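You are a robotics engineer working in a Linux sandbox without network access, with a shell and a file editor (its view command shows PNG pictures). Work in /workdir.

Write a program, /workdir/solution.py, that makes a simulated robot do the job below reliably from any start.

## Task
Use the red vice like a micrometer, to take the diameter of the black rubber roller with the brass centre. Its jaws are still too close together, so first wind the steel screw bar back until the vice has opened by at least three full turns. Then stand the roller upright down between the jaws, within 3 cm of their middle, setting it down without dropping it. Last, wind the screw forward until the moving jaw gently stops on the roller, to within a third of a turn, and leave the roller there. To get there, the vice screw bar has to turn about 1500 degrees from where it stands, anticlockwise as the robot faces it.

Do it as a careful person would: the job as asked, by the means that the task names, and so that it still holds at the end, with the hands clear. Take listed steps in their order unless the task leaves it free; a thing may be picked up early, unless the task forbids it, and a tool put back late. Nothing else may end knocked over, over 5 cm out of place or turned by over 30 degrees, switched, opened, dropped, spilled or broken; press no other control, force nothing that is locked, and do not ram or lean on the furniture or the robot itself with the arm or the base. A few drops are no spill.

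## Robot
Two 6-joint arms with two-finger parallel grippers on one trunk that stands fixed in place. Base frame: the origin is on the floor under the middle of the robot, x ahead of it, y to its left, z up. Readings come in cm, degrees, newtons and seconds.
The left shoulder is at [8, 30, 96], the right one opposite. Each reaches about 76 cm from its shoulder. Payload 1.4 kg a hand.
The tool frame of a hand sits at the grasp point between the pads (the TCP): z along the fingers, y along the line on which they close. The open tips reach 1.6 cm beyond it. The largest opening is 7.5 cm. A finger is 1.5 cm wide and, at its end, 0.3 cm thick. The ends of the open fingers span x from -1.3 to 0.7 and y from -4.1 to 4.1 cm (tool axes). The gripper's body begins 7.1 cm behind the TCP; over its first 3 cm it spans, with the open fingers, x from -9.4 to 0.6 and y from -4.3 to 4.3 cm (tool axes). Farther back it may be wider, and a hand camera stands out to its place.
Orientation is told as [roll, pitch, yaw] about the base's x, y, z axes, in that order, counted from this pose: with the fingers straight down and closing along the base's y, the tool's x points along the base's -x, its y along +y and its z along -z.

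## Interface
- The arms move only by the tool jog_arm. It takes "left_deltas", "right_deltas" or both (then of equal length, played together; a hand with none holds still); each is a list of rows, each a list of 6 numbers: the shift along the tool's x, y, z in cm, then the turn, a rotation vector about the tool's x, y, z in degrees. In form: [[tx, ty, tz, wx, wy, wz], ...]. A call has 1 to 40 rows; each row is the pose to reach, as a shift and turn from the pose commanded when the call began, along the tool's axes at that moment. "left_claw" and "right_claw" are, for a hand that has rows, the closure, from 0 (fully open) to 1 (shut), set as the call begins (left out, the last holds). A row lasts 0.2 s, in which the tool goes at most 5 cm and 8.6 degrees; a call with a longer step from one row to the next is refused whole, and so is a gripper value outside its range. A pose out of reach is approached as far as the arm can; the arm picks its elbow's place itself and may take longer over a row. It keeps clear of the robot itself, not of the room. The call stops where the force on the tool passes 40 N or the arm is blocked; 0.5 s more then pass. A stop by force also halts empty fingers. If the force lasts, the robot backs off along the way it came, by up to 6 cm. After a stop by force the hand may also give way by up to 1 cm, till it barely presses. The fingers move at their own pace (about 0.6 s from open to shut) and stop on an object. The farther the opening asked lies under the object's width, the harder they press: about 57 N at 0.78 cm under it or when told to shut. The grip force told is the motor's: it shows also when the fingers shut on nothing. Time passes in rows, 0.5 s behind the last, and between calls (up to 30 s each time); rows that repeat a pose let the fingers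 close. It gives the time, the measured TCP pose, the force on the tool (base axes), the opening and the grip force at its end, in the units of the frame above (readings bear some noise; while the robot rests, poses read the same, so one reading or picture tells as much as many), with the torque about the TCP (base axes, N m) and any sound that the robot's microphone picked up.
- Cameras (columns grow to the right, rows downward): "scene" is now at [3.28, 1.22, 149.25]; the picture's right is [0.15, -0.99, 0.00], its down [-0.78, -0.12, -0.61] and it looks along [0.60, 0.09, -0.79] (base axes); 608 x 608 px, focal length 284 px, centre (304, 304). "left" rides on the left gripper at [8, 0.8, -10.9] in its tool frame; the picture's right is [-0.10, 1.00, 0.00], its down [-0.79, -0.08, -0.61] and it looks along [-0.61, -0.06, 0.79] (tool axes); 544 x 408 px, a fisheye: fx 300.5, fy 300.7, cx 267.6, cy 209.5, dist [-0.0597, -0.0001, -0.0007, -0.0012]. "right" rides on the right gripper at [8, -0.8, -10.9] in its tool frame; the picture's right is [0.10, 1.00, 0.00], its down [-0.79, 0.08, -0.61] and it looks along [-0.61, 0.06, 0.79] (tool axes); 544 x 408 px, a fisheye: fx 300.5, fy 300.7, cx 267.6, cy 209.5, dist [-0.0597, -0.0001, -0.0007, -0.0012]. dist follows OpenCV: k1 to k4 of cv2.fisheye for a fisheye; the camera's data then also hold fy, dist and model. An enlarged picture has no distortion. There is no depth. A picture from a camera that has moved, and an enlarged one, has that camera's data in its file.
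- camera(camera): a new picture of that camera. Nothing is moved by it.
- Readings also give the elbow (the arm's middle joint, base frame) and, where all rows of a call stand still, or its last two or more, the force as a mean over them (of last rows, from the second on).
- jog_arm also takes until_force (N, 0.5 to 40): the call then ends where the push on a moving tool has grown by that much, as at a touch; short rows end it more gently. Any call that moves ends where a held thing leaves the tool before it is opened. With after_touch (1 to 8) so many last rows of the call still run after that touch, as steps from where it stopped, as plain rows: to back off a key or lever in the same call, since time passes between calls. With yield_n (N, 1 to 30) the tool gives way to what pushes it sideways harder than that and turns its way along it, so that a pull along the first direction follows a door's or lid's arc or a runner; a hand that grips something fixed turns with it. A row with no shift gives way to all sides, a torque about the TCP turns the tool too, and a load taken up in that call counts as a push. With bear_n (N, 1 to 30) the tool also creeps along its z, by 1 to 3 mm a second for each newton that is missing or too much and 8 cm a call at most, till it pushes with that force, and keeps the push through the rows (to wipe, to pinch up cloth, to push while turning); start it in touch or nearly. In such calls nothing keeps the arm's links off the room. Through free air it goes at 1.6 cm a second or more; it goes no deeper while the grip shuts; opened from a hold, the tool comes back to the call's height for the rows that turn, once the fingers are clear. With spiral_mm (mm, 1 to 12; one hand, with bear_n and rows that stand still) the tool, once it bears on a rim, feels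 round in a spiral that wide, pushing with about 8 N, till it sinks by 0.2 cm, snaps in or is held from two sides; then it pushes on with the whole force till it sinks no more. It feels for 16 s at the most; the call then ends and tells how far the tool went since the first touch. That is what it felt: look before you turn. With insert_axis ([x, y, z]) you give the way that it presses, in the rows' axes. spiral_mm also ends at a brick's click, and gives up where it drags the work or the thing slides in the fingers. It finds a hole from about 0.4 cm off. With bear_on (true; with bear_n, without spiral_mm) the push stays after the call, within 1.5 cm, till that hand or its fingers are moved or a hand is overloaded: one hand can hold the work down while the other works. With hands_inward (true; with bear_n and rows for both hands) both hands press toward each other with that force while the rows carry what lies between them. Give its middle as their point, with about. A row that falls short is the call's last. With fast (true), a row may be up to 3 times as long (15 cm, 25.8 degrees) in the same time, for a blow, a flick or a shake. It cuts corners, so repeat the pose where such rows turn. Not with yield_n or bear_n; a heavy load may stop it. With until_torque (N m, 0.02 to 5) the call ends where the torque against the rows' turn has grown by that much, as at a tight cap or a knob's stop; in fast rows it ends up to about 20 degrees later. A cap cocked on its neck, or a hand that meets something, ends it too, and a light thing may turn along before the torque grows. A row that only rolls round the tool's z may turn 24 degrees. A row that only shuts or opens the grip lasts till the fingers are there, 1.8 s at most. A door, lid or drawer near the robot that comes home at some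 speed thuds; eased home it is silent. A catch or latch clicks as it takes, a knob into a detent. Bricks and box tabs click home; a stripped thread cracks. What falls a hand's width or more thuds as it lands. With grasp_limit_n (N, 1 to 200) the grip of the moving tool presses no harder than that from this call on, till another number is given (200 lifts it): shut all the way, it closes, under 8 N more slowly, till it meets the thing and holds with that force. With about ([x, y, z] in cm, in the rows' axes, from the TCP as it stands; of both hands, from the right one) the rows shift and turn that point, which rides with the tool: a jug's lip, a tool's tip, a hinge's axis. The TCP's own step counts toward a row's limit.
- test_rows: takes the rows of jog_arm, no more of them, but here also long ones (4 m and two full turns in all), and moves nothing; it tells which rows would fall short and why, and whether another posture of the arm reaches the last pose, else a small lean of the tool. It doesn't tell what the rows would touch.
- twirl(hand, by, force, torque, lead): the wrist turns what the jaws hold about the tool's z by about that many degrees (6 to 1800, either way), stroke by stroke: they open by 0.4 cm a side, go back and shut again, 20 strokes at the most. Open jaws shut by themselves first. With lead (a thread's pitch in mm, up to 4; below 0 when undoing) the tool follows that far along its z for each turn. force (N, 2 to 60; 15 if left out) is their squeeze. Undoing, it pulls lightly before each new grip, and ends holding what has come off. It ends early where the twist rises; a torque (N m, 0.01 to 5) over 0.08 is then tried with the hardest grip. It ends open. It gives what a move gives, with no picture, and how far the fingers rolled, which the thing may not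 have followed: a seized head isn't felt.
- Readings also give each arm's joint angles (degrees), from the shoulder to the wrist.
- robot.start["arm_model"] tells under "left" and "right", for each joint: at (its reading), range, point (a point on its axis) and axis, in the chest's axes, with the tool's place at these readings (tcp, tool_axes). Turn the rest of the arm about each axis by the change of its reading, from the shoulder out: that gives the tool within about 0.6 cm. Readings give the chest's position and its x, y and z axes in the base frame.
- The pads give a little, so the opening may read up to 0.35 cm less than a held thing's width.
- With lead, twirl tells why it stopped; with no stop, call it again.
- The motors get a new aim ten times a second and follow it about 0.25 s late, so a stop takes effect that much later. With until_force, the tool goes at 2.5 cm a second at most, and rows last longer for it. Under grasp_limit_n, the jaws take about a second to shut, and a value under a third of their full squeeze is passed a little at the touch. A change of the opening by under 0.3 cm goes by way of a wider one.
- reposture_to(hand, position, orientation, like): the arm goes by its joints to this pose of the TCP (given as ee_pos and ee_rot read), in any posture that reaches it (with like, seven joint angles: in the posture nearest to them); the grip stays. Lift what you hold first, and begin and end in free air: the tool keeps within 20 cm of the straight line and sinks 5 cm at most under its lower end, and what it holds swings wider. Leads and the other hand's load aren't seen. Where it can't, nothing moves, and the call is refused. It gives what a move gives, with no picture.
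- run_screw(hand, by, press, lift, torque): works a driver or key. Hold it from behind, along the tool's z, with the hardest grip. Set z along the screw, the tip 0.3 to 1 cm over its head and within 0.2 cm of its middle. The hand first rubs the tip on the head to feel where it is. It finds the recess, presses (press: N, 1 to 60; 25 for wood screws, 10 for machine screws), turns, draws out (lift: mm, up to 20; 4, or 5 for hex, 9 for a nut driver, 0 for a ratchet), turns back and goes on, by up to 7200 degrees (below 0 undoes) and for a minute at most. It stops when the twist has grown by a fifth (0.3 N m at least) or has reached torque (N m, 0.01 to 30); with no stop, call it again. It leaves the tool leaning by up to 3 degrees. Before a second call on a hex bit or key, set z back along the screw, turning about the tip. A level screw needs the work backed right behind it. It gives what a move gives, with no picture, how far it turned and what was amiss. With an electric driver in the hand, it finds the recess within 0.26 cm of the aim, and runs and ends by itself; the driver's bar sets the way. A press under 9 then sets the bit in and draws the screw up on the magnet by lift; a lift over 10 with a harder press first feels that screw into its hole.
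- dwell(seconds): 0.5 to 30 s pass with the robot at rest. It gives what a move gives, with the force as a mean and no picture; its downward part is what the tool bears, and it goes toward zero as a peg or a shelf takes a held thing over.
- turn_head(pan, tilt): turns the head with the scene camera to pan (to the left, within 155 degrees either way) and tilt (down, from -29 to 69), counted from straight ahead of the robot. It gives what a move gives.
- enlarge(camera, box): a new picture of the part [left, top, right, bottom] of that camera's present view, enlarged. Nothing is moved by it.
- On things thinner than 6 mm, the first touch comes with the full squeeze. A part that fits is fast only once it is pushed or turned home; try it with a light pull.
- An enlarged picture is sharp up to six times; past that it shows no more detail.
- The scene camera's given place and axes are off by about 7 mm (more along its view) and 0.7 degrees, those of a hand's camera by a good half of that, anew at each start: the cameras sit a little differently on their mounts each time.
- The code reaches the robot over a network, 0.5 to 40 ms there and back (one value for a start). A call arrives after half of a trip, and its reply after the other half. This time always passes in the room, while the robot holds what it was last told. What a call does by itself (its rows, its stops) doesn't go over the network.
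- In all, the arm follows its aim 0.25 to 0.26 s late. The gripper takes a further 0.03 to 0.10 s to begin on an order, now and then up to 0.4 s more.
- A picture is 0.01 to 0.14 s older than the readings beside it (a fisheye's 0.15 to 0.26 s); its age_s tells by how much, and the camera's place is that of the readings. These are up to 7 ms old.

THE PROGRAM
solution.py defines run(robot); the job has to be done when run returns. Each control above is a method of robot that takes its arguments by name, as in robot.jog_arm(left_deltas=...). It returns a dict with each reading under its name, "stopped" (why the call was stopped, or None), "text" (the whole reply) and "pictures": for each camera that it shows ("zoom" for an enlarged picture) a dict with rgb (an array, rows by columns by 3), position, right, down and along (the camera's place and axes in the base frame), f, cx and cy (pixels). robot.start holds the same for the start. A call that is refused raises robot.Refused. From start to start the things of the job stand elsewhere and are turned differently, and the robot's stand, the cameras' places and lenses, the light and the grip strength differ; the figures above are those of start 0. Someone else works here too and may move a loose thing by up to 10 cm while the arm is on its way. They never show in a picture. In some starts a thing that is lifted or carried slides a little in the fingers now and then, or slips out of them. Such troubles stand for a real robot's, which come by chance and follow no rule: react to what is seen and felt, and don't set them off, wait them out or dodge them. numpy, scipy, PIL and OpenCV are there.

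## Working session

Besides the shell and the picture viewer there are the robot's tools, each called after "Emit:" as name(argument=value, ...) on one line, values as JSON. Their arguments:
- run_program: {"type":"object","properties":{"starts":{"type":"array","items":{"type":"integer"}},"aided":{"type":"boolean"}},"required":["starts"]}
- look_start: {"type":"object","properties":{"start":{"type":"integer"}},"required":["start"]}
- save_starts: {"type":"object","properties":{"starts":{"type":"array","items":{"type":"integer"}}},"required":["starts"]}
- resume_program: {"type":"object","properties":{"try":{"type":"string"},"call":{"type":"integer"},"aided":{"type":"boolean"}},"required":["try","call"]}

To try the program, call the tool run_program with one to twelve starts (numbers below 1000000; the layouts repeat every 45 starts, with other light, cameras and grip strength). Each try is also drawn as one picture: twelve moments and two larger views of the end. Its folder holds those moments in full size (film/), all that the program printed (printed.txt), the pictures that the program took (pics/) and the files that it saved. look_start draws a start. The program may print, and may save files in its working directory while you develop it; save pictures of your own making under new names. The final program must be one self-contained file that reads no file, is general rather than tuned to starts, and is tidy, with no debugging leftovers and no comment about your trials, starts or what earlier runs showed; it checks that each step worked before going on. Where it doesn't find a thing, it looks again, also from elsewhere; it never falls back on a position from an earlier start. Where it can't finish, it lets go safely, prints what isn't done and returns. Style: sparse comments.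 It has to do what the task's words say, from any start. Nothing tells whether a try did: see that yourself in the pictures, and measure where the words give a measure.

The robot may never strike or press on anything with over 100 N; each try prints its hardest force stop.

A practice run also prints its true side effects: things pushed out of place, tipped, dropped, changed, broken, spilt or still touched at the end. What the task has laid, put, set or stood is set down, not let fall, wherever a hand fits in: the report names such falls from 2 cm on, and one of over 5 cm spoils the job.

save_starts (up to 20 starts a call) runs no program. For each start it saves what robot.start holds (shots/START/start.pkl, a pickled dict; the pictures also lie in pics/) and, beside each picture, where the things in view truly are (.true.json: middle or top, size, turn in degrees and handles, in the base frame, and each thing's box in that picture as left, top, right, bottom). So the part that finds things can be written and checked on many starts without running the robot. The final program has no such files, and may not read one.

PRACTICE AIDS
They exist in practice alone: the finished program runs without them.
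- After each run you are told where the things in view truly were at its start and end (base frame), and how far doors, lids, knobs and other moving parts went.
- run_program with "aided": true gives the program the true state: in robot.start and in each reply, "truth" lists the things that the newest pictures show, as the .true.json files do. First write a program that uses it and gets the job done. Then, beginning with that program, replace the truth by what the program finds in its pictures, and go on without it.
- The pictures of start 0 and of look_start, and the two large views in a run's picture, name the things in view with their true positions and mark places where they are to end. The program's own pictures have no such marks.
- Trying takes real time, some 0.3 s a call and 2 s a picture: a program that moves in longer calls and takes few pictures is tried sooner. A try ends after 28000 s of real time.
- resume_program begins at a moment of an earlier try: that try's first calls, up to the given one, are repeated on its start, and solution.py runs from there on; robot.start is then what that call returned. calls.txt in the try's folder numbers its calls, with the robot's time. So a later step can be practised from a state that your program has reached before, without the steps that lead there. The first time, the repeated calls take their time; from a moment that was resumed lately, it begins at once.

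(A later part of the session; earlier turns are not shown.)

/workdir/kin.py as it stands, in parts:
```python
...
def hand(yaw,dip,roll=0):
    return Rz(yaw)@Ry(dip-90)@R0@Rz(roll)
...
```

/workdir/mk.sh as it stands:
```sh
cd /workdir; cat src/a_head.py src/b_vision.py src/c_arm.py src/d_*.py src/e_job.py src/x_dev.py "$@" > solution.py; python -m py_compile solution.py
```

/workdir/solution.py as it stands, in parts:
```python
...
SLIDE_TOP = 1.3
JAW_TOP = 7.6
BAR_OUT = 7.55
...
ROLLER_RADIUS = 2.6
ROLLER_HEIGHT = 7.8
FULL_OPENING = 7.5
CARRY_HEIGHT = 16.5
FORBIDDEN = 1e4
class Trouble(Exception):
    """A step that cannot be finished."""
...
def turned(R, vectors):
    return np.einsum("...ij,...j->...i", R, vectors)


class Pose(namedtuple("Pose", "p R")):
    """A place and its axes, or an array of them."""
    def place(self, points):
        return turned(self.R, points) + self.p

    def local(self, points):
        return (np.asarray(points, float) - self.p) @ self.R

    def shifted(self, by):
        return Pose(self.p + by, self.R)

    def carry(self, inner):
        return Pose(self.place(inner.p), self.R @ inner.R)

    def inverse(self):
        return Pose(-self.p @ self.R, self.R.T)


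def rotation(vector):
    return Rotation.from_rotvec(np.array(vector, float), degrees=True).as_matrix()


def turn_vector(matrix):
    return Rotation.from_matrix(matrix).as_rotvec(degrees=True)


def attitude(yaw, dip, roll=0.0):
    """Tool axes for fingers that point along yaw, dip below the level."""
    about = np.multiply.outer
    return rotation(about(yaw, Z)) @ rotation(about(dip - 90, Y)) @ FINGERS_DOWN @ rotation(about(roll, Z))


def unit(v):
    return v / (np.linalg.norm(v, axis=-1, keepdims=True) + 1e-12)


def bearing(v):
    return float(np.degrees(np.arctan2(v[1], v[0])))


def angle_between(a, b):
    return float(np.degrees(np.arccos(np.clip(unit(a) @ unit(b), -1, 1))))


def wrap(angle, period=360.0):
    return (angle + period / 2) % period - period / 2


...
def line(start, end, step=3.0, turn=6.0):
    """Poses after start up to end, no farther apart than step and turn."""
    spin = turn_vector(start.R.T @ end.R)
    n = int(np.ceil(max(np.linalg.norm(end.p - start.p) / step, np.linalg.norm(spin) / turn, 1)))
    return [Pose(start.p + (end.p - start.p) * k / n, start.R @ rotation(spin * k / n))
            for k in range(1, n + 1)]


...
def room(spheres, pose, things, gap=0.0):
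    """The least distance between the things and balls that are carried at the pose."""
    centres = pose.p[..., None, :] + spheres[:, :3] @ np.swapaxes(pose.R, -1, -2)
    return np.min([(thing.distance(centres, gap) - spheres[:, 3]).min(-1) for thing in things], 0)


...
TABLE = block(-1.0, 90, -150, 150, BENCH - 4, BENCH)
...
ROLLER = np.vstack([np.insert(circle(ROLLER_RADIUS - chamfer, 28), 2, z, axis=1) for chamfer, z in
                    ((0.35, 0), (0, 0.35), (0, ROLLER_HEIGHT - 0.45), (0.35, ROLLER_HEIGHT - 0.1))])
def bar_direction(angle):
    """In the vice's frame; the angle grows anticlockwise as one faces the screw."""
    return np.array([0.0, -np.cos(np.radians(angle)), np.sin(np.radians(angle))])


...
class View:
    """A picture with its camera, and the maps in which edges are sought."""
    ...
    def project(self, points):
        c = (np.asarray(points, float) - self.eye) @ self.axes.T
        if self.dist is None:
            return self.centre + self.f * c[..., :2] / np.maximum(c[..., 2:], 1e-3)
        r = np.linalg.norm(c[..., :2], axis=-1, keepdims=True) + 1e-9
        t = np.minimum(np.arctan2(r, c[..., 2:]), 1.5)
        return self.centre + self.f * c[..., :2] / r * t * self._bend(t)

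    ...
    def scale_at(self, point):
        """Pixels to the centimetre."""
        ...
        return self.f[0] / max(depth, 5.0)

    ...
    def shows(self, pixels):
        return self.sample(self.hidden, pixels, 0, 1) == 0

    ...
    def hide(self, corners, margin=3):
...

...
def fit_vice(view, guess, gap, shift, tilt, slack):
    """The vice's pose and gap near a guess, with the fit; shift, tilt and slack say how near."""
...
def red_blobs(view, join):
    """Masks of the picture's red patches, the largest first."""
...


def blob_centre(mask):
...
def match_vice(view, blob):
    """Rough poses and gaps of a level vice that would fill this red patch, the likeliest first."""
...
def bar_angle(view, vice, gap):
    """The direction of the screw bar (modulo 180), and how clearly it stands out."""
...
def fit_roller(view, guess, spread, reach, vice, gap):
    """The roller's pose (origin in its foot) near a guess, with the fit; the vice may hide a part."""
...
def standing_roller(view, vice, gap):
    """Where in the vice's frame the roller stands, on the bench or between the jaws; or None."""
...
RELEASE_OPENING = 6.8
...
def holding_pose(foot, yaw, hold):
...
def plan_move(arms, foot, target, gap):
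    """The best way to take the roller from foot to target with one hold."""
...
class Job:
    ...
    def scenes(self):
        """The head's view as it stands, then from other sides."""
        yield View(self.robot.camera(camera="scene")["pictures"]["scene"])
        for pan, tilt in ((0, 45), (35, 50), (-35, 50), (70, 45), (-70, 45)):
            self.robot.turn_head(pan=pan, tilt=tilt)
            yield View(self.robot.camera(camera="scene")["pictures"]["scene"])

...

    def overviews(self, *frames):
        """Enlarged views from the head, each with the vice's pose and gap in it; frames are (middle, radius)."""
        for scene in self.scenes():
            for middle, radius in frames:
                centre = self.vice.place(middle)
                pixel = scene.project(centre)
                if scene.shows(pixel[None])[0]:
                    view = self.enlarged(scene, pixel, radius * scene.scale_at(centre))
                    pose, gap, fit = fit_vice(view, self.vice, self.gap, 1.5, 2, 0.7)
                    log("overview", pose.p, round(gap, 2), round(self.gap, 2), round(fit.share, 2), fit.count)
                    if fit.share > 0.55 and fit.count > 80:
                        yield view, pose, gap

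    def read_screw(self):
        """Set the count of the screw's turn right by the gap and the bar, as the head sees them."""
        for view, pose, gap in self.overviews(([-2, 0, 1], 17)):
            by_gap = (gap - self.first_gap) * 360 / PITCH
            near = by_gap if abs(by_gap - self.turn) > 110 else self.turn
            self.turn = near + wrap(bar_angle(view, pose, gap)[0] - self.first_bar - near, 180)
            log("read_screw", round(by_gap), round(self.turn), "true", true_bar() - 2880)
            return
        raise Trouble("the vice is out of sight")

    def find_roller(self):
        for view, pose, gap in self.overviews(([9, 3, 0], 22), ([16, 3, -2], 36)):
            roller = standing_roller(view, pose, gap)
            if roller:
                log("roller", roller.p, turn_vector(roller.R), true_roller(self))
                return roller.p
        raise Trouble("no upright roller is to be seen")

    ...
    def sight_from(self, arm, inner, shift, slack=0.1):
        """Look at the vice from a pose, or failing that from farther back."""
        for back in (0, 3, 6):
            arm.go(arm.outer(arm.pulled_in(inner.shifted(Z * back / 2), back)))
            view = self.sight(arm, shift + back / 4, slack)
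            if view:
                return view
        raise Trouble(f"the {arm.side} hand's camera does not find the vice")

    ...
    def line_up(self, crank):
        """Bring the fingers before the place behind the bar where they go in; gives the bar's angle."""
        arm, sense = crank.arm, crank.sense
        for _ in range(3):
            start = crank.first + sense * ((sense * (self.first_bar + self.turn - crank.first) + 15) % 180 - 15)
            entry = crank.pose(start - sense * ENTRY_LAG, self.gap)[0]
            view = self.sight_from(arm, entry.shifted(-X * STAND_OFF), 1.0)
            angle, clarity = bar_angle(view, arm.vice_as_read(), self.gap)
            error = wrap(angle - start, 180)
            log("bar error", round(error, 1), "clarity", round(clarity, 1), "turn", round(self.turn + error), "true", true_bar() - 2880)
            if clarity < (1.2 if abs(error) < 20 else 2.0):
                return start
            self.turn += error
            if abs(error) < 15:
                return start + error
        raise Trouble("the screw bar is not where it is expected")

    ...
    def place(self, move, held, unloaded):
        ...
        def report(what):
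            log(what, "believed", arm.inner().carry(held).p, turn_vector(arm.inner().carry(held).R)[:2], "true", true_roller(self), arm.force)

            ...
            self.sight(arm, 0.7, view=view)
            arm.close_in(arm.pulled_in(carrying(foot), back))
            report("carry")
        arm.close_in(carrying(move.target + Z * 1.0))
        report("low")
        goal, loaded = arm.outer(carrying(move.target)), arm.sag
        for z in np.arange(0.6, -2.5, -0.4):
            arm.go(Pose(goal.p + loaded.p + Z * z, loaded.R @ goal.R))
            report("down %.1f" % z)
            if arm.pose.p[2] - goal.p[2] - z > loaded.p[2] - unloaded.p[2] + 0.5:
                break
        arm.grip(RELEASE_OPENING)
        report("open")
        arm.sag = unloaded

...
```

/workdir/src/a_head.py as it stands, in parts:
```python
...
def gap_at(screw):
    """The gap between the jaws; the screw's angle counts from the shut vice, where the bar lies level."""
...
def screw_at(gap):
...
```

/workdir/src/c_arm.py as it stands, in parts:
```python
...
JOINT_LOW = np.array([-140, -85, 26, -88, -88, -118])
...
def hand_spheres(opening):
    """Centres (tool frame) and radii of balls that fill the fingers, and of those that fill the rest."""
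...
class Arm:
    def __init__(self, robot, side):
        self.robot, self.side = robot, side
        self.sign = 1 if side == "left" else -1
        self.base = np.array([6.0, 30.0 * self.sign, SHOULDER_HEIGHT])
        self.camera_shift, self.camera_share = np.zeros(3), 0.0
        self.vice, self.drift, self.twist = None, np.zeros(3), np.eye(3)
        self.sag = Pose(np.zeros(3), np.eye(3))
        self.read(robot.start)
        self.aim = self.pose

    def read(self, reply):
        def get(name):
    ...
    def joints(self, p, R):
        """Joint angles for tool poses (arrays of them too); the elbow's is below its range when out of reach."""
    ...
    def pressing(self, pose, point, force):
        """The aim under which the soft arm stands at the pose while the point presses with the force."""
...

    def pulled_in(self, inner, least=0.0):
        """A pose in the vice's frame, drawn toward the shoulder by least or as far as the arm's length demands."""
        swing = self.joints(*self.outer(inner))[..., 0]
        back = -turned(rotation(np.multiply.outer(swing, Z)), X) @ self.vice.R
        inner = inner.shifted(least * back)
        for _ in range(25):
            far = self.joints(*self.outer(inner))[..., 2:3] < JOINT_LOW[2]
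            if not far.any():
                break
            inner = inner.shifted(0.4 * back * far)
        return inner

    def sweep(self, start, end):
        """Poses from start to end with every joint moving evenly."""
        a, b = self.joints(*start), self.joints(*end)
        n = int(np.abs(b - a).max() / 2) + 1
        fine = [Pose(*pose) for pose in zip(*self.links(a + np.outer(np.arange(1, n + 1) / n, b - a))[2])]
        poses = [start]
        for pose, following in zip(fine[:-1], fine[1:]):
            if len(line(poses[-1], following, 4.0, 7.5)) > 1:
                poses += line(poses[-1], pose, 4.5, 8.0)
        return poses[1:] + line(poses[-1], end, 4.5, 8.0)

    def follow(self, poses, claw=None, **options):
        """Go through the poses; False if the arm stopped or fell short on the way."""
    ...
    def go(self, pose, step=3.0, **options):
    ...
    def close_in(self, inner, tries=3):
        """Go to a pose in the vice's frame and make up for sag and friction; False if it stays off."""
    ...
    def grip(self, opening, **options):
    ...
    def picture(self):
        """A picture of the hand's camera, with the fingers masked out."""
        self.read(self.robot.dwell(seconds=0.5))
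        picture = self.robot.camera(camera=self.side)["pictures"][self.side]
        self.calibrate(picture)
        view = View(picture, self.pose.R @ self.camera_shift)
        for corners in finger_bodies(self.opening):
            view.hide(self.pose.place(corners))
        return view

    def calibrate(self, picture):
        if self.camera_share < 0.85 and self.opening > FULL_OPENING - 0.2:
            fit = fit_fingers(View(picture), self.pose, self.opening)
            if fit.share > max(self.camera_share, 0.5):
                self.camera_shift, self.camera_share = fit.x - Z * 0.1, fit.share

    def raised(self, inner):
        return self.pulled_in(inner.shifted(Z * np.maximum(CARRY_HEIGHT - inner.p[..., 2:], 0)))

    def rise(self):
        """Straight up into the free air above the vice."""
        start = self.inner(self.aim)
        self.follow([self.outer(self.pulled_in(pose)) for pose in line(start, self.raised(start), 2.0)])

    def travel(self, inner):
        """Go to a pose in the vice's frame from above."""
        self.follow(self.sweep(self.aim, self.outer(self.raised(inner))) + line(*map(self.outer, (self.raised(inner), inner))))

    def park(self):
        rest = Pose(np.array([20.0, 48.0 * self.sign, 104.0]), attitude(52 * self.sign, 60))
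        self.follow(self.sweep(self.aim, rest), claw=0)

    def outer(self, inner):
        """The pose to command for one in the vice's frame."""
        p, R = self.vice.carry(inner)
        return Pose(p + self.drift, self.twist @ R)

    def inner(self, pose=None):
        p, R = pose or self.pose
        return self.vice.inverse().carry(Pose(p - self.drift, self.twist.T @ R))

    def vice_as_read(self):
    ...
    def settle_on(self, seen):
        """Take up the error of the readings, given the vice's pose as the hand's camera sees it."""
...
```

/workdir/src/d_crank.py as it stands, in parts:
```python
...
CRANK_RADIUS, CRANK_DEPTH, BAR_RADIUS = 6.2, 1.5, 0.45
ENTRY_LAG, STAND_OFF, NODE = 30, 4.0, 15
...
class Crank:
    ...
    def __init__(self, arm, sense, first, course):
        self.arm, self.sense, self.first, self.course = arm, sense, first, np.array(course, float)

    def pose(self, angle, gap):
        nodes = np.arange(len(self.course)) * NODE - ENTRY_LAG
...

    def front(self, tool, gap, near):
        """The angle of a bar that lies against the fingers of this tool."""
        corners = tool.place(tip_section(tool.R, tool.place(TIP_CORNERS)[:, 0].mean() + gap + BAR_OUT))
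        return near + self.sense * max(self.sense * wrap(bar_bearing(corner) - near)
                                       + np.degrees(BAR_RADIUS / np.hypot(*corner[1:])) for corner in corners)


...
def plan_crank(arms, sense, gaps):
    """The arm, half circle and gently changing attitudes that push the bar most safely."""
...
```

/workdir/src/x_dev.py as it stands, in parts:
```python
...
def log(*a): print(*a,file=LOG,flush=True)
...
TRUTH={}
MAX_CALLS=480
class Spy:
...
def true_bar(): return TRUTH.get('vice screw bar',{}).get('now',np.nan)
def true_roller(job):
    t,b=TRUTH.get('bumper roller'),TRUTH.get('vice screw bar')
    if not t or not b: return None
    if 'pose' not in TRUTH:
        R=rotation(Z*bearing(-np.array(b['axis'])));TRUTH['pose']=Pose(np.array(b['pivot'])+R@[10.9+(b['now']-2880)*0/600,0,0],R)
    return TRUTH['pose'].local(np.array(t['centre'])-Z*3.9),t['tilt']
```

View /workdir/v/a.png

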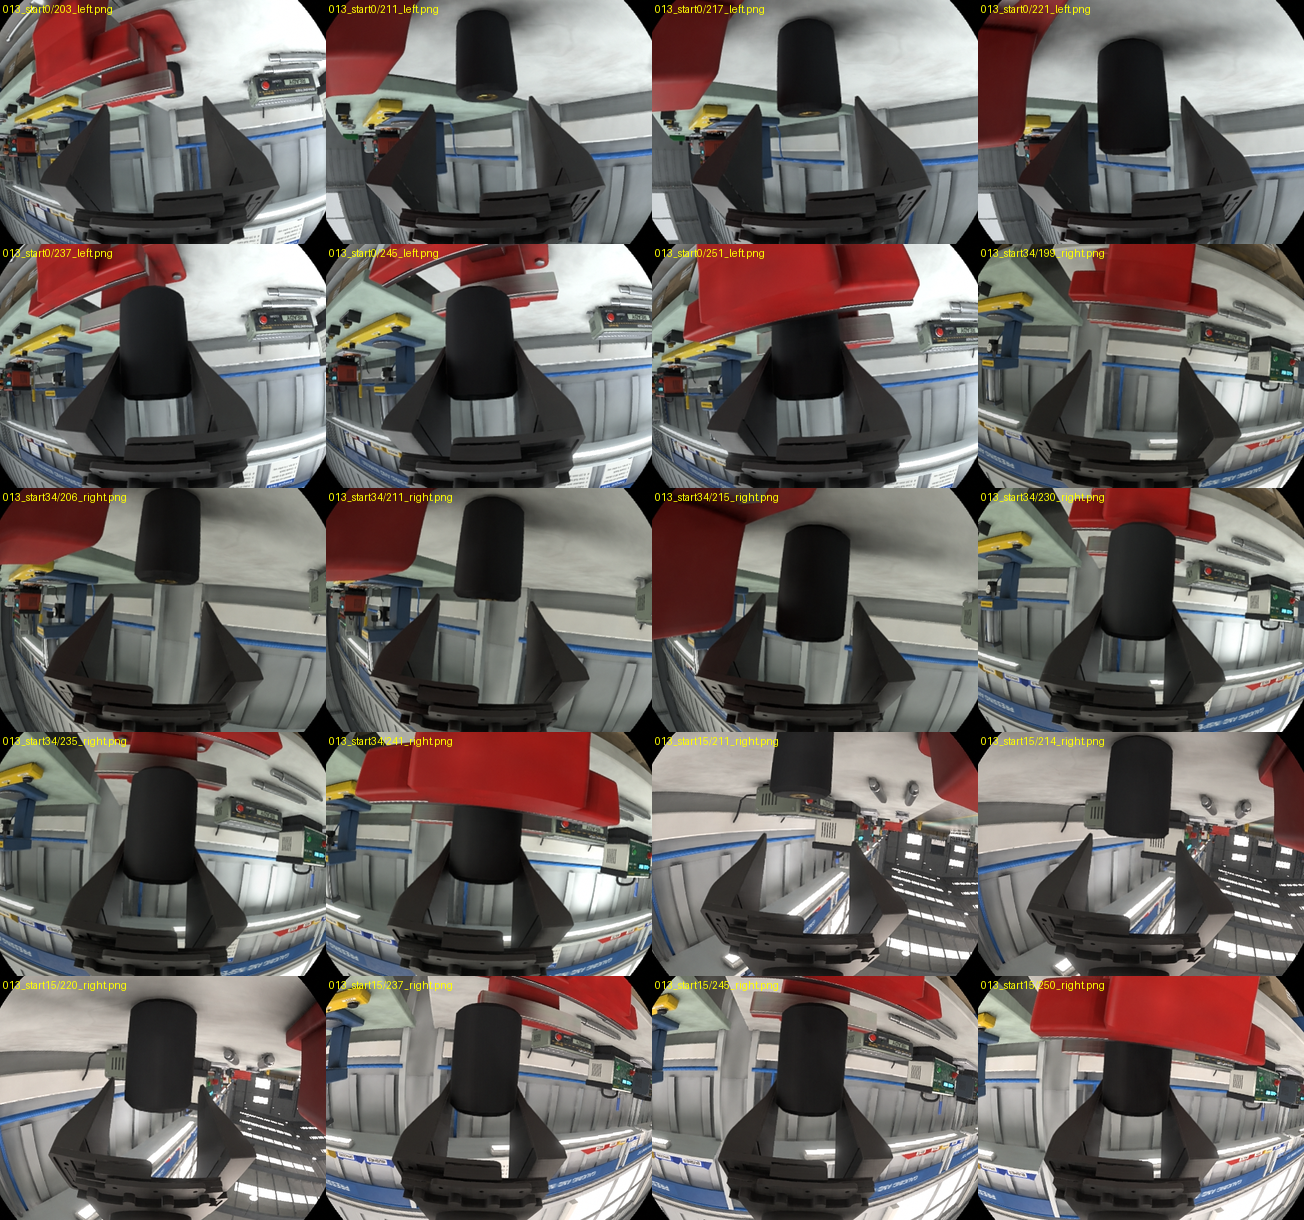

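```bash
cd /workdir; python - <<'E'
p='src/c_arm.py';s=open(p).read()
a=s.index('    def pulled_in(');b=s.index('    def sweep(')
s=s[:a]+'''    def inward(self, inner):
        """The level direction (vice frame) in which the arm folds."""
        swing = self.joints(*self.outer(inner))[..., 0]
        return -turned(rotation(np.multiply.outer(swing, Z)), X) @ self.vice.R

    def pulled_in(self, inner, way=None):
        """A pose in the vice's frame, drawn back as far as the arm's length demands."""
        way = self.inward(inner) if way is None else unit(way * [1, 1, 0])
        for _ in range(30):
            far = self.joints(*self.outer(inner))[..., 2:3] < JOINT_LOW[2]
            if not far.any():
                break
            inner = inner.shifted(0.4 * way * far)
        return inner

    def lifted(self, inner, up):
        return self.pulled_in(inner.shifted(Z * up), -inner.R[:, 2])

    def raised(self, inner):
        return self.pulled_in(inner.shifted(Z * np.maximum(CARRY_HEIGHT - inner.p[..., 2:], 0)))

'''+s[b:]
a=s.index('    def raised(self, inner):',s.index('def calibrate'));b=s.index('    def outer(')
s=s[:a]+'''    def rise(self):
        """Up into the free air above the vice."""
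        start = self.inner(self.aim)
        poses = [start] + [self.lifted(start, up) for up in (1, 2, 3, 4) if start.p[2] + up < CARRY_HEIGHT]
        poses += map(self.pulled_in, line(poses[-1], self.raised(poses[-1]), 2.0))
        return self.follow([self.outer(pose) for pose in poses])

    def travel(self, inner):
        """Go to a pose in the vice's frame from above."""
        self.parked = False
        above = self.outer(self.raised(inner))
        if not self.follow(self.sweep(self.aim, above) + line(above, self.outer(inner))):
            raise Trouble(f"the {self.side} arm was stopped on its way")

    def park(self):
        if not self.parked:
            self.rise() if self.vice else self.go(self.aim.shifted(Z * 9))
            rest = Pose(np.array([20.0, 48.0 * self.sign, 104.0]), attitude(52 * self.sign, 60))
            self.parked = self.follow(self.sweep(self.aim, rest), claw=0)

'''+s[b:]
s=s.replace("        self.aim = self.pose\n\n    def read","        self.aim, self.parked = self.pose, False\n\n    def read")
open(p,'w').write(s)
p='src/d_crank.py';s=open(p).read()
s=s.replace("np.array(course, float)\n","np.array(course, float)\n        self.efforts = [2.5] * 3\n")
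s=s.replace('''    def front(self, tool''','''    def ahead(self, screw):
        """How far along the half turn one end of the bar stands."""
        return (self.sense * (screw - self.first) + 15) % 180 - 15

    def entry(self, angle, gap, out):
        """The pose behind a bar at this angle, drawn out from the bar's plane."""
        return self.pose(angle - self.sense * ENTRY_LAG, gap)[0].shifted(-X * out)

    def front(self, tool''')
open(p,'w').write(s)
E
cat > src/e_job.py <<'E'


# ---------------------------------------------------------------- the job

LEAST_OPENING, AIMED_OPENING = 3 * 360, 4 * 360
DIAMETER = 2 * ROLLER_RADIUS


class Job:
    def __init__(self, robot):
        self.robot = robot
        self.arms = [Arm(robot, side) for side in ("left", "right")]
        self.vice = None
        self.screw = self.first_screw = 0.0

    @property
    def gap(self):
        return gap_at(self.screw)

    def clear_hands(self):
        for arm in self.arms:
            arm.park()

    # ---- looking

    def scenes(self):
        """The head's view as it stands, then from other sides."""
        yield View(self.robot.camera(camera="scene")["pictures"]["scene"])
        for pan, tilt in ((35, 50), (-35, 50), (70, 45), (-70, 45), (0, 45)):
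            self.robot.turn_head(pan=pan, tilt=tilt)
            yield View(self.robot.camera(camera="scene")["pictures"]["scene"])

    def enlarged(self, scene, pixel, half):
        half = int(np.clip(half, 25, scene.size.min() // 2 - 1))
        left, top = (int(c) for c in np.clip(np.subtract(pixel, half), 0, scene.size - 2 * half))
        box = [left, top, left + 2 * half, top + 2 * half]
        return View(self.robot.enlarge(camera="scene", box=box)["pictures"]["zoom"])

    def find_vice(self):
        for arm in self.arms:
            arm.calibrate(self.robot.start["pictures"][arm.side])
        self.clear_hands()
        for scene in self.scenes():
            for blob in red_blobs(scene, 5):
                view = self.enlarged(scene, blob_centre(blob), 1.4 * np.sqrt(blob.sum()))
                for patch in red_blobs(view, 25)[:1]:
                    for overlap, guess, gap in match_vice(view, patch)[:4]:
                        if overlap < 0.6:
                            break
                        pose, gap, fit = fit_vice(view, guess, gap, 2.5, 5, 2)
                        log("vice", round(overlap, 2), pose.p, round(gap, 2), round(fit.share, 2), fit.count)
                        if fit.share > 0.55 and fit.count > 100 and angle_between(pose.R[:, 2], Z) < 5:
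                            self.vice = Pose(pose.p, rotation(Z * bearing(pose.R[:, 0])))
                            self.screw = screw_at(gap) + wrap(bar_angle(view, pose, gap)[0] - screw_at(gap), 180)
                            self.first_screw = self.screw
                            for arm in self.arms:
                                arm.vice = self.vice
                            return
        raise Trouble("the vice is not to be seen")

    def overviews(self, *frames):
        """Enlarged views from the head, each with the vice's pose and gap in it; frames are (middle, radius)."""
        for scene in self.scenes():
            for middle, radius in frames:
                centre = self.vice.place(middle)
                pixel = scene.project(centre)
                if scene.shows(pixel[None])[0]:
                    view = self.enlarged(scene, pixel, radius * scene.scale_at(centre))
                    pose, gap, fit = fit_vice(view, self.vice, self.gap, 1.5, 2, 0.7)
                    log("overview", pose.p, round(gap, 2), round(self.gap, 2), round(fit.share, 2), fit.count)
                    if fit.share > 0.55 and fit.count > 80:
                        yield view, pose, gap

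    def read_screw(self):
        """Read the vice like a micrometer: the half turns from the gap, the rest from the bar."""
        for view, pose, gap in self.overviews(([-2, 0, 1], 17)):
            near = screw_at(gap) if abs(screw_at(gap) - self.screw) > 110 else self.screw
            angle, clarity = bar_angle(view, pose, gap)
            self.screw = near + wrap(angle - near, 180) * (clarity > 1.5)
            log("read_screw", round(screw_at(gap)), round(self.screw), round(clarity, 1), "true", true_bar())
            return
        raise Trouble("the vice is not to be seen")

    def find_roller(self):
        for view, pose, gap in self.overviews(([9, 3, 0], 22), ([16, 3, -2], 36)):
            roller = standing_roller(view, pose, gap)
            if roller:
                log("roller", roller.p, turn_vector(roller.R), true_roller(self))
                return roller.p
        raise Trouble("no upright roller is to be seen")

    def sight(self, arm, view, shift, slack=0.1):
        """Correct an arm by its camera's view of the vice; False if that shows too little of it."""
        pose, gap, fit = fit_vice(view, arm.vice_as_read(), self.gap, shift, 2 * shift + 1, slack)
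        good = fit.share > 0.5 and fit.count > 30
        if good:
            arm.settle_on(pose)
        log("sight", good, round(fit.share, 2), fit.count, "gap", round(gap, 2), round(self.gap, 2), arm.drift, turn_vector(arm.twist), fit.doubt[[0, 1, 2, 6]])
        return good

    def sight_from(self, arm, inner, shift, slack=0.1):
        """Look at the vice from a pose, or failing that from farther back; gives the view."""
        for back in (0, 3, 6):
            arm.go(arm.outer(inner.shifted(back * (arm.inward(inner) + Z / 2))))
            view = arm.picture()
            if self.sight(arm, view, shift + back / 4, slack):
                return view
        raise Trouble(f"the {arm.side} hand's camera does not find the vice")

    # ---- the screw

    def line_up(self, crank):
        """Bring the fingers before the place behind the bar where they go in; gives the bar's angle."""
        for _ in range(3):
            start = crank.first + crank.sense * crank.ahead(self.screw)
            view = self.sight_from(crank.arm, crank.entry(start, self.gap, STAND_OFF), 1.0)
            angle, clarity = bar_angle(view, crank.arm.vice_as_read(), self.gap)
            error = wrap(angle - start, 180)
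            log("bar error", round(error, 1), "clarity", round(clarity, 1), "screw", round(self.screw + error), "true", true_bar())
            if clarity < (1.2 if abs(error) < 20 else 2.0):
                return start
            self.screw += error
            if abs(error) < 15:
                return start + error
        raise Trouble("the screw bar is not where it is expected")

    def push(self, crank, start, way):
        """Push the bar on from start, learning what force that takes; gives its angle and whether it stopped."""
        arm, sense = crank.arm, crank.sense
        front, gone, force, limit = start - sense * ENTRY_LAG, 0.0, 0.0, 8.0
        for _ in range(40):
            gap = gap_at(self.screw + sense * gone)
            feeling = sense < 0 and gap < DIAMETER + 0.05
            if feeling:
                limit = np.percentile(crank.efforts, 90) + 1.3
            wanted = front + sense * np.clip(way - sense * (front - start), 5, 10 if feeling else 20)
            pose, point = crank.pose(wanted, gap)
            pose, push = arm.outer(pose), self.vice.R @ bar_direction(wanted + 90 * sense)
            moved = arm.go(arm.pressing(pose, point, force * push))
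            front = crank.front(arm.inner(), gap, wanted)
            softness = (arm.pressing(pose, point, push).place(point) - pose.place(point)) @ push
            force = max(force + 0.8 * sense * np.radians(wanted - front) * CRANK_RADIUS / softness, 0)
            gone = max(gone, sense * (front - start))
            if gone > 10 and not feeling:
                crank.efforts.append(force)
            at = arm.inner().place(point) + X * (gap + BAR_OUT)
            log("  want %.0f front %.0f screw %.0f true %.0f r %.1f x %.1f force %.1f limit %.1f soft %.2f F %.1f |F| %.0f tilt %.0f" % (wanted, front, self.screw + sense * gone, true_bar(), np.hypot(*at[1:]), at[0], force, limit, softness, -arm.force @ push, np.linalg.norm(arm.force), angle_between(arm.pose.R[:, 2], pose.R[:, 2])))
            if gone > way - 1 or force > limit or not moved:
                break
        self.screw += sense * gone
        return start + sense * gone, force > limit and gone < way - 1

    def stroke(self, crank, start, way):
        """Put the fingers in behind the bar, push it on and draw them out; True if the screw stopped."""
        arm = crank.arm
        before, inside = (arm.outer(crank.entry(start, self.gap, out)) for out in (STAND_OFF, 0))
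        if not arm.follow(line(arm.aim, before) + line(before, inside, 1.5)):
            arm.go(before)
            return False
        end, stopped = self.push(crank, start, way)
        loose = crank.pose(end - crank.sense * 10, self.gap)[0]
        arm.go(arm.outer(loose))
        arm.go(arm.outer(loose.shifted(-X * STAND_OFF)))
        return stopped

    def wind(self, goal):
        """Wind the screw to this angle, half a turn at a time; True if it stops before."""
        sense = 1 if goal > self.screw else -1
        crank = plan_crank(self.arms, sense, (self.gap, gap_at(goal)))
        ready, stopped = crank.entry(crank.first, self.gap, STAND_OFF + 2), False
        crank.arm.travel(ready)
        self.sight_from(crank.arm, ready, 2.0, 0.5)
        crank.arm.grip(0, grasp_limit_n=20)
        for _ in range(int(abs(goal - self.screw) / 150) + 4):
            start, way = self.line_up(crank), sense * (goal - self.screw)
            if stopped or way < 6:
                break
            stopped = self.stroke(crank, start, min(way, 180 - sense * (start - crank.first)))
        self.clear_hands()
        self.read_screw()
        return stopped

    def open_vice(self):
        """The bar is left level, where it is least in the way of the hand that brings the roller."""
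        goal = 180 * round((self.first_screw + AIMED_OPENING) / 180)
        for _ in range(2):
            if abs(goal - self.screw) > 12:
                self.wind(goal + 3 * np.sign(goal - self.screw))
        if self.screw - self.first_screw < LEAST_OPENING + 30 or abs(wrap(self.screw, 180)) > 20:
            raise Trouble("the screw does not turn far enough")

    def close_vice(self):
        if not self.wind(screw_at(DIAMETER - 0.4)):
            raise Trouble("the jaw met nothing")
        stop = self.screw
        if self.gap > DIAMETER + 0.1:
            raise Trouble("the screw stopped with the jaw short of the roller")
        # The stop can only be felt once the rubber is squeezed, so that squeeze is eased off again.
        touch = min(screw_at(DIAMETER) + 14, stop + 100)
        if touch - self.screw > 8:
            self.wind(touch)
        if self.screw - stop > 115:
            raise Trouble("the jaw has come away from the roller")
        if not self.seated(self.find_roller()):
            raise Trouble("the roller is no longer between the jaws")
        print(f"The roller's diameter is {self.gap:.1f} cm.")

    # ---- the roller

    def seated(self, foot):
        return foot[2] > SLIDE_TOP - 1 and -self.gap < foot[0] < 0 and abs(foot[1]) < 1.5

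    def watch(self, arm, foot, spread):
        """The roller's foot as the hand's camera sees it, near where it is expected."""
        view, vice = arm.picture(), arm.vice_as_read()
        pose, fit = fit_roller(view, vice.carry(Pose(foot, np.eye(3))), [spread] * 3 + [2, 2], spread, vice, self.gap)
        roller = vice.inverse().carry(pose)
        log("watch", roller.p - foot, turn_vector(roller.R), round(fit.share, 2), fit.count, fit.doubt, "hand", arm.inner().p, true_roller(self))
        if fit.share < 0.6 or fit.count < 12:
            raise Trouble("the roller is not where it stood")
        return roller.place(Z * ROLLER_HEIGHT) - Z * ROLLER_HEIGHT

    def check_grip(self, arm):
        if abs(arm.opening - DIAMETER) > 0.7:
            raise Trouble("the roller is not in the fingers")

    def pick(self, move, foot):
        """Take hold of the roller; gives its pose in the hand."""
        arm = move.arm

        def hold(up):
            return arm.lifted(holding_pose(foot, move.pick_yaw, move.hold), up)

        clear = ROLLER_HEIGHT + 0.8 - room(np.vstack(hand_spheres(FULL_OPENING)), hold(0), [TABLE])
        arm.travel(hold(clear))
        for up, spread in ((clear, 1.5), (3.0, 0.7), (0.0, 0.5)):
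            arm.close_in(hold(up))
            foot = self.watch(arm, foot, spread)
        if not arm.close_in(hold(0)):
            raise Trouble("the fingers do not get round the roller")
        held = arm.inner().inverse().carry(Pose(foot, np.eye(3)))
        arm.grip(0, grasp_limit_n=200)
        log("gripped", arm.opening, held.p, true_roller(self))
        return Pose(held.p * [1, 0, 1], held.R)

    def in_hand(self, arm, held):
        """See how the roller now lies in the fingers, and where the hand is; gives the roller's pose in it."""
        view = arm.picture()
        self.check_grip(arm)
        for reach in (0.8, 2.0):
            spread = reach * np.array([0.8, 0.8, 1, 6, 6])
            pose, fit = fit_roller(view, arm.pose.carry(held), spread, reach, arm.vice_as_read(), self.gap)
            new = arm.pose.inverse().carry(pose)
            log("in hand", held.inverse().carry(new).p, turn_vector(held.R.T @ new.R), round(fit.share, 2), fit.count, fit.doubt, arm.opening)
            if fit.share > 0.7 and fit.count > 12:
                held = new
                break
        view.hide(arm.pose.carry(held).place(ROLLER), 6)
        self.sight(arm, view, 0.7)
        return held

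    def set_down(self, move, held):
        """Lower the roller on to its target until that bears it; False if it meets something higher up."""
        arm, planned = move.arm, attitude(move.place_yaw, move.hold[0])

        def carrying(height):
            upright = rotation(np.degrees(np.cross(planned @ held.R[:, 2], Z))) @ planned
            pose = Pose(move.target + Z * height - upright @ held.p, upright)
            return arm.pulled_in(pose, arm.inward(pose) * Y if self.seated(move.target) else None)

        def report(what):
            log(what, "believed", arm.inner().carry(held).p, turn_vector(arm.inner().carry(held).R)[:2], "true", true_roller(self), arm.force, arm.opening)

        over = JAW_TOP + 1.6 - move.target[2]
        arm.rise()
        arm.close_in(arm.raised(arm.inner()))
        for height, back in ((over, 7), (over, 0), (3.0, 0)):
            self.check_grip(arm)
            arm.close_in(carrying(height).shifted(back * arm.inward(carrying(height))))
            held = self.in_hand(arm, held)
            if not back:
                arm.close_in(carrying(height))
            report("carry")
        arm.close_in(carrying(1.0))
        report("low")
        aim, heights = arm.aim, []
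        for down in np.arange(0.4, 3.7, 0.4):
            arm.go(aim.shifted(-Z * down))
            self.check_grip(arm)
            heights.append(arm.inner().place(held.p)[2] - move.target[2])
            report("down %.1f" % down)
            if len(heights) > 2 and heights[-3] - heights[-1] < 0.2 and heights[-1] < 0.2 + 0.25 * down:
                arm.grip(RELEASE_OPENING)
                report("open")
                return True
        return False

    def move_roller(self, foot, target):
        move = plan_move(self.arms, foot, target, self.gap)
        log("move", round(move.cost), move.arm.side, move.hold, move.pick_yaw, move.place_yaw)
        if move.cost >= FORBIDDEN:
            raise Trouble("neither hand can get at the roller")
        arm = move.arm
        lookout = arm.pulled_in(holding_pose(target + Z * 6, move.place_yaw, move.hold))
        lookout = lookout.shifted(7 * arm.inward(lookout))
        arm.travel(lookout)
        self.sight_from(arm, lookout, 2.0)
        arm.rise()
        arm.sag = Pose(np.zeros(3), np.eye(3))
        held = self.pick(move, foot)
        self.check_grip(arm)
        back = move._replace(target=foot, place_yaw=move.pick_yaw)
        any(self.set_down(attempt, held) for attempt in (move, move, back))
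        self.clear_hands()

    def seat_roller(self):
        foot = self.find_roller()
        if not self.seated(foot):
            self.move_roller(foot, np.array([-self.gap / 2, 0, SLIDE_TOP]))
            if not self.seated(self.find_roller()):
                raise Trouble("the roller does not stand in the middle of the jaws")


def run(robot):
    robot = Spy(robot)
    job = Job(robot)
    steps = [("find the vice", job.find_vice, 2), ("wind the vice open", job.open_vice, 2),
             ("stand the roller between the jaws", job.seat_roller, 5), ("wind the jaw on to the roller", job.close_vice, 3)]
    for done, (_, step, tries) in enumerate(steps):
        for _ in range(tries):
            try:
                step()
                break
            except (Trouble, robot.Refused) as trouble:
                reason = trouble
                log("TROUBLE", trouble, true_roller(job))
                job.clear_hands()
        else:
            print(f"Not done: {'; '.join(name for name, *_ in steps[done:])} ({reason}).")
            return
E
python - <<'E'
p='/workdir/src/x_dev.py';s=open(p).read()
s=s.replace("R@[10.9+(b['now']-2880)*0/600,0,0]","R@[10.75+(b['now']-2880)/600,0,0]").replace("MAX_CALLS=480","MAX_CALLS=900")
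s=s.replace("return TRUTH['pose'].local(np.array(t['centre'])-Z*3.9),t['tilt']","return str(TRUTH['pose'].local(np.array(t['centre'])-Z*3.9))+' tilt %s'%t['tilt']")
open(p,'w').write(s)
E
sh mk.sh; python -m pyflakes solution.py 2>&1 | head
```

```text
python3.13: No module named pyflakes
```

```bash
cd /workdir; python - <<'E'
p='src/e_job.py';s=open(p).read()
s=s.replace('''        log("gripped", arm.opening, held.p, true_roller(self))
''','''        log("gripped", arm.opening, held.p, true_roller(self))
        if abs(arm.opening - DIAMETER) > 0.5:
            arm.grip(FULL_OPENING)
            raise Trouble("the fingers did not get hold of the roller")
''')
s=s.replace('''        held = self.pick(move, foot)
        self.check_grip(arm)
''','''        held = self.pick(move, foot)
''')
s=s.replace('''                arm.grip(RELEASE_OPENING)
                report("open")
''','')
s=s.replace('''        self.clear_hands()

    def seat_roller''','''        arm.grip(RELEASE_OPENING)
        log("open", true_roller(self))
        self.clear_hands()

    def seat_roller''')
open(p,'w').write(s)
E
sh mk.sh
```

```text
(no output)
```

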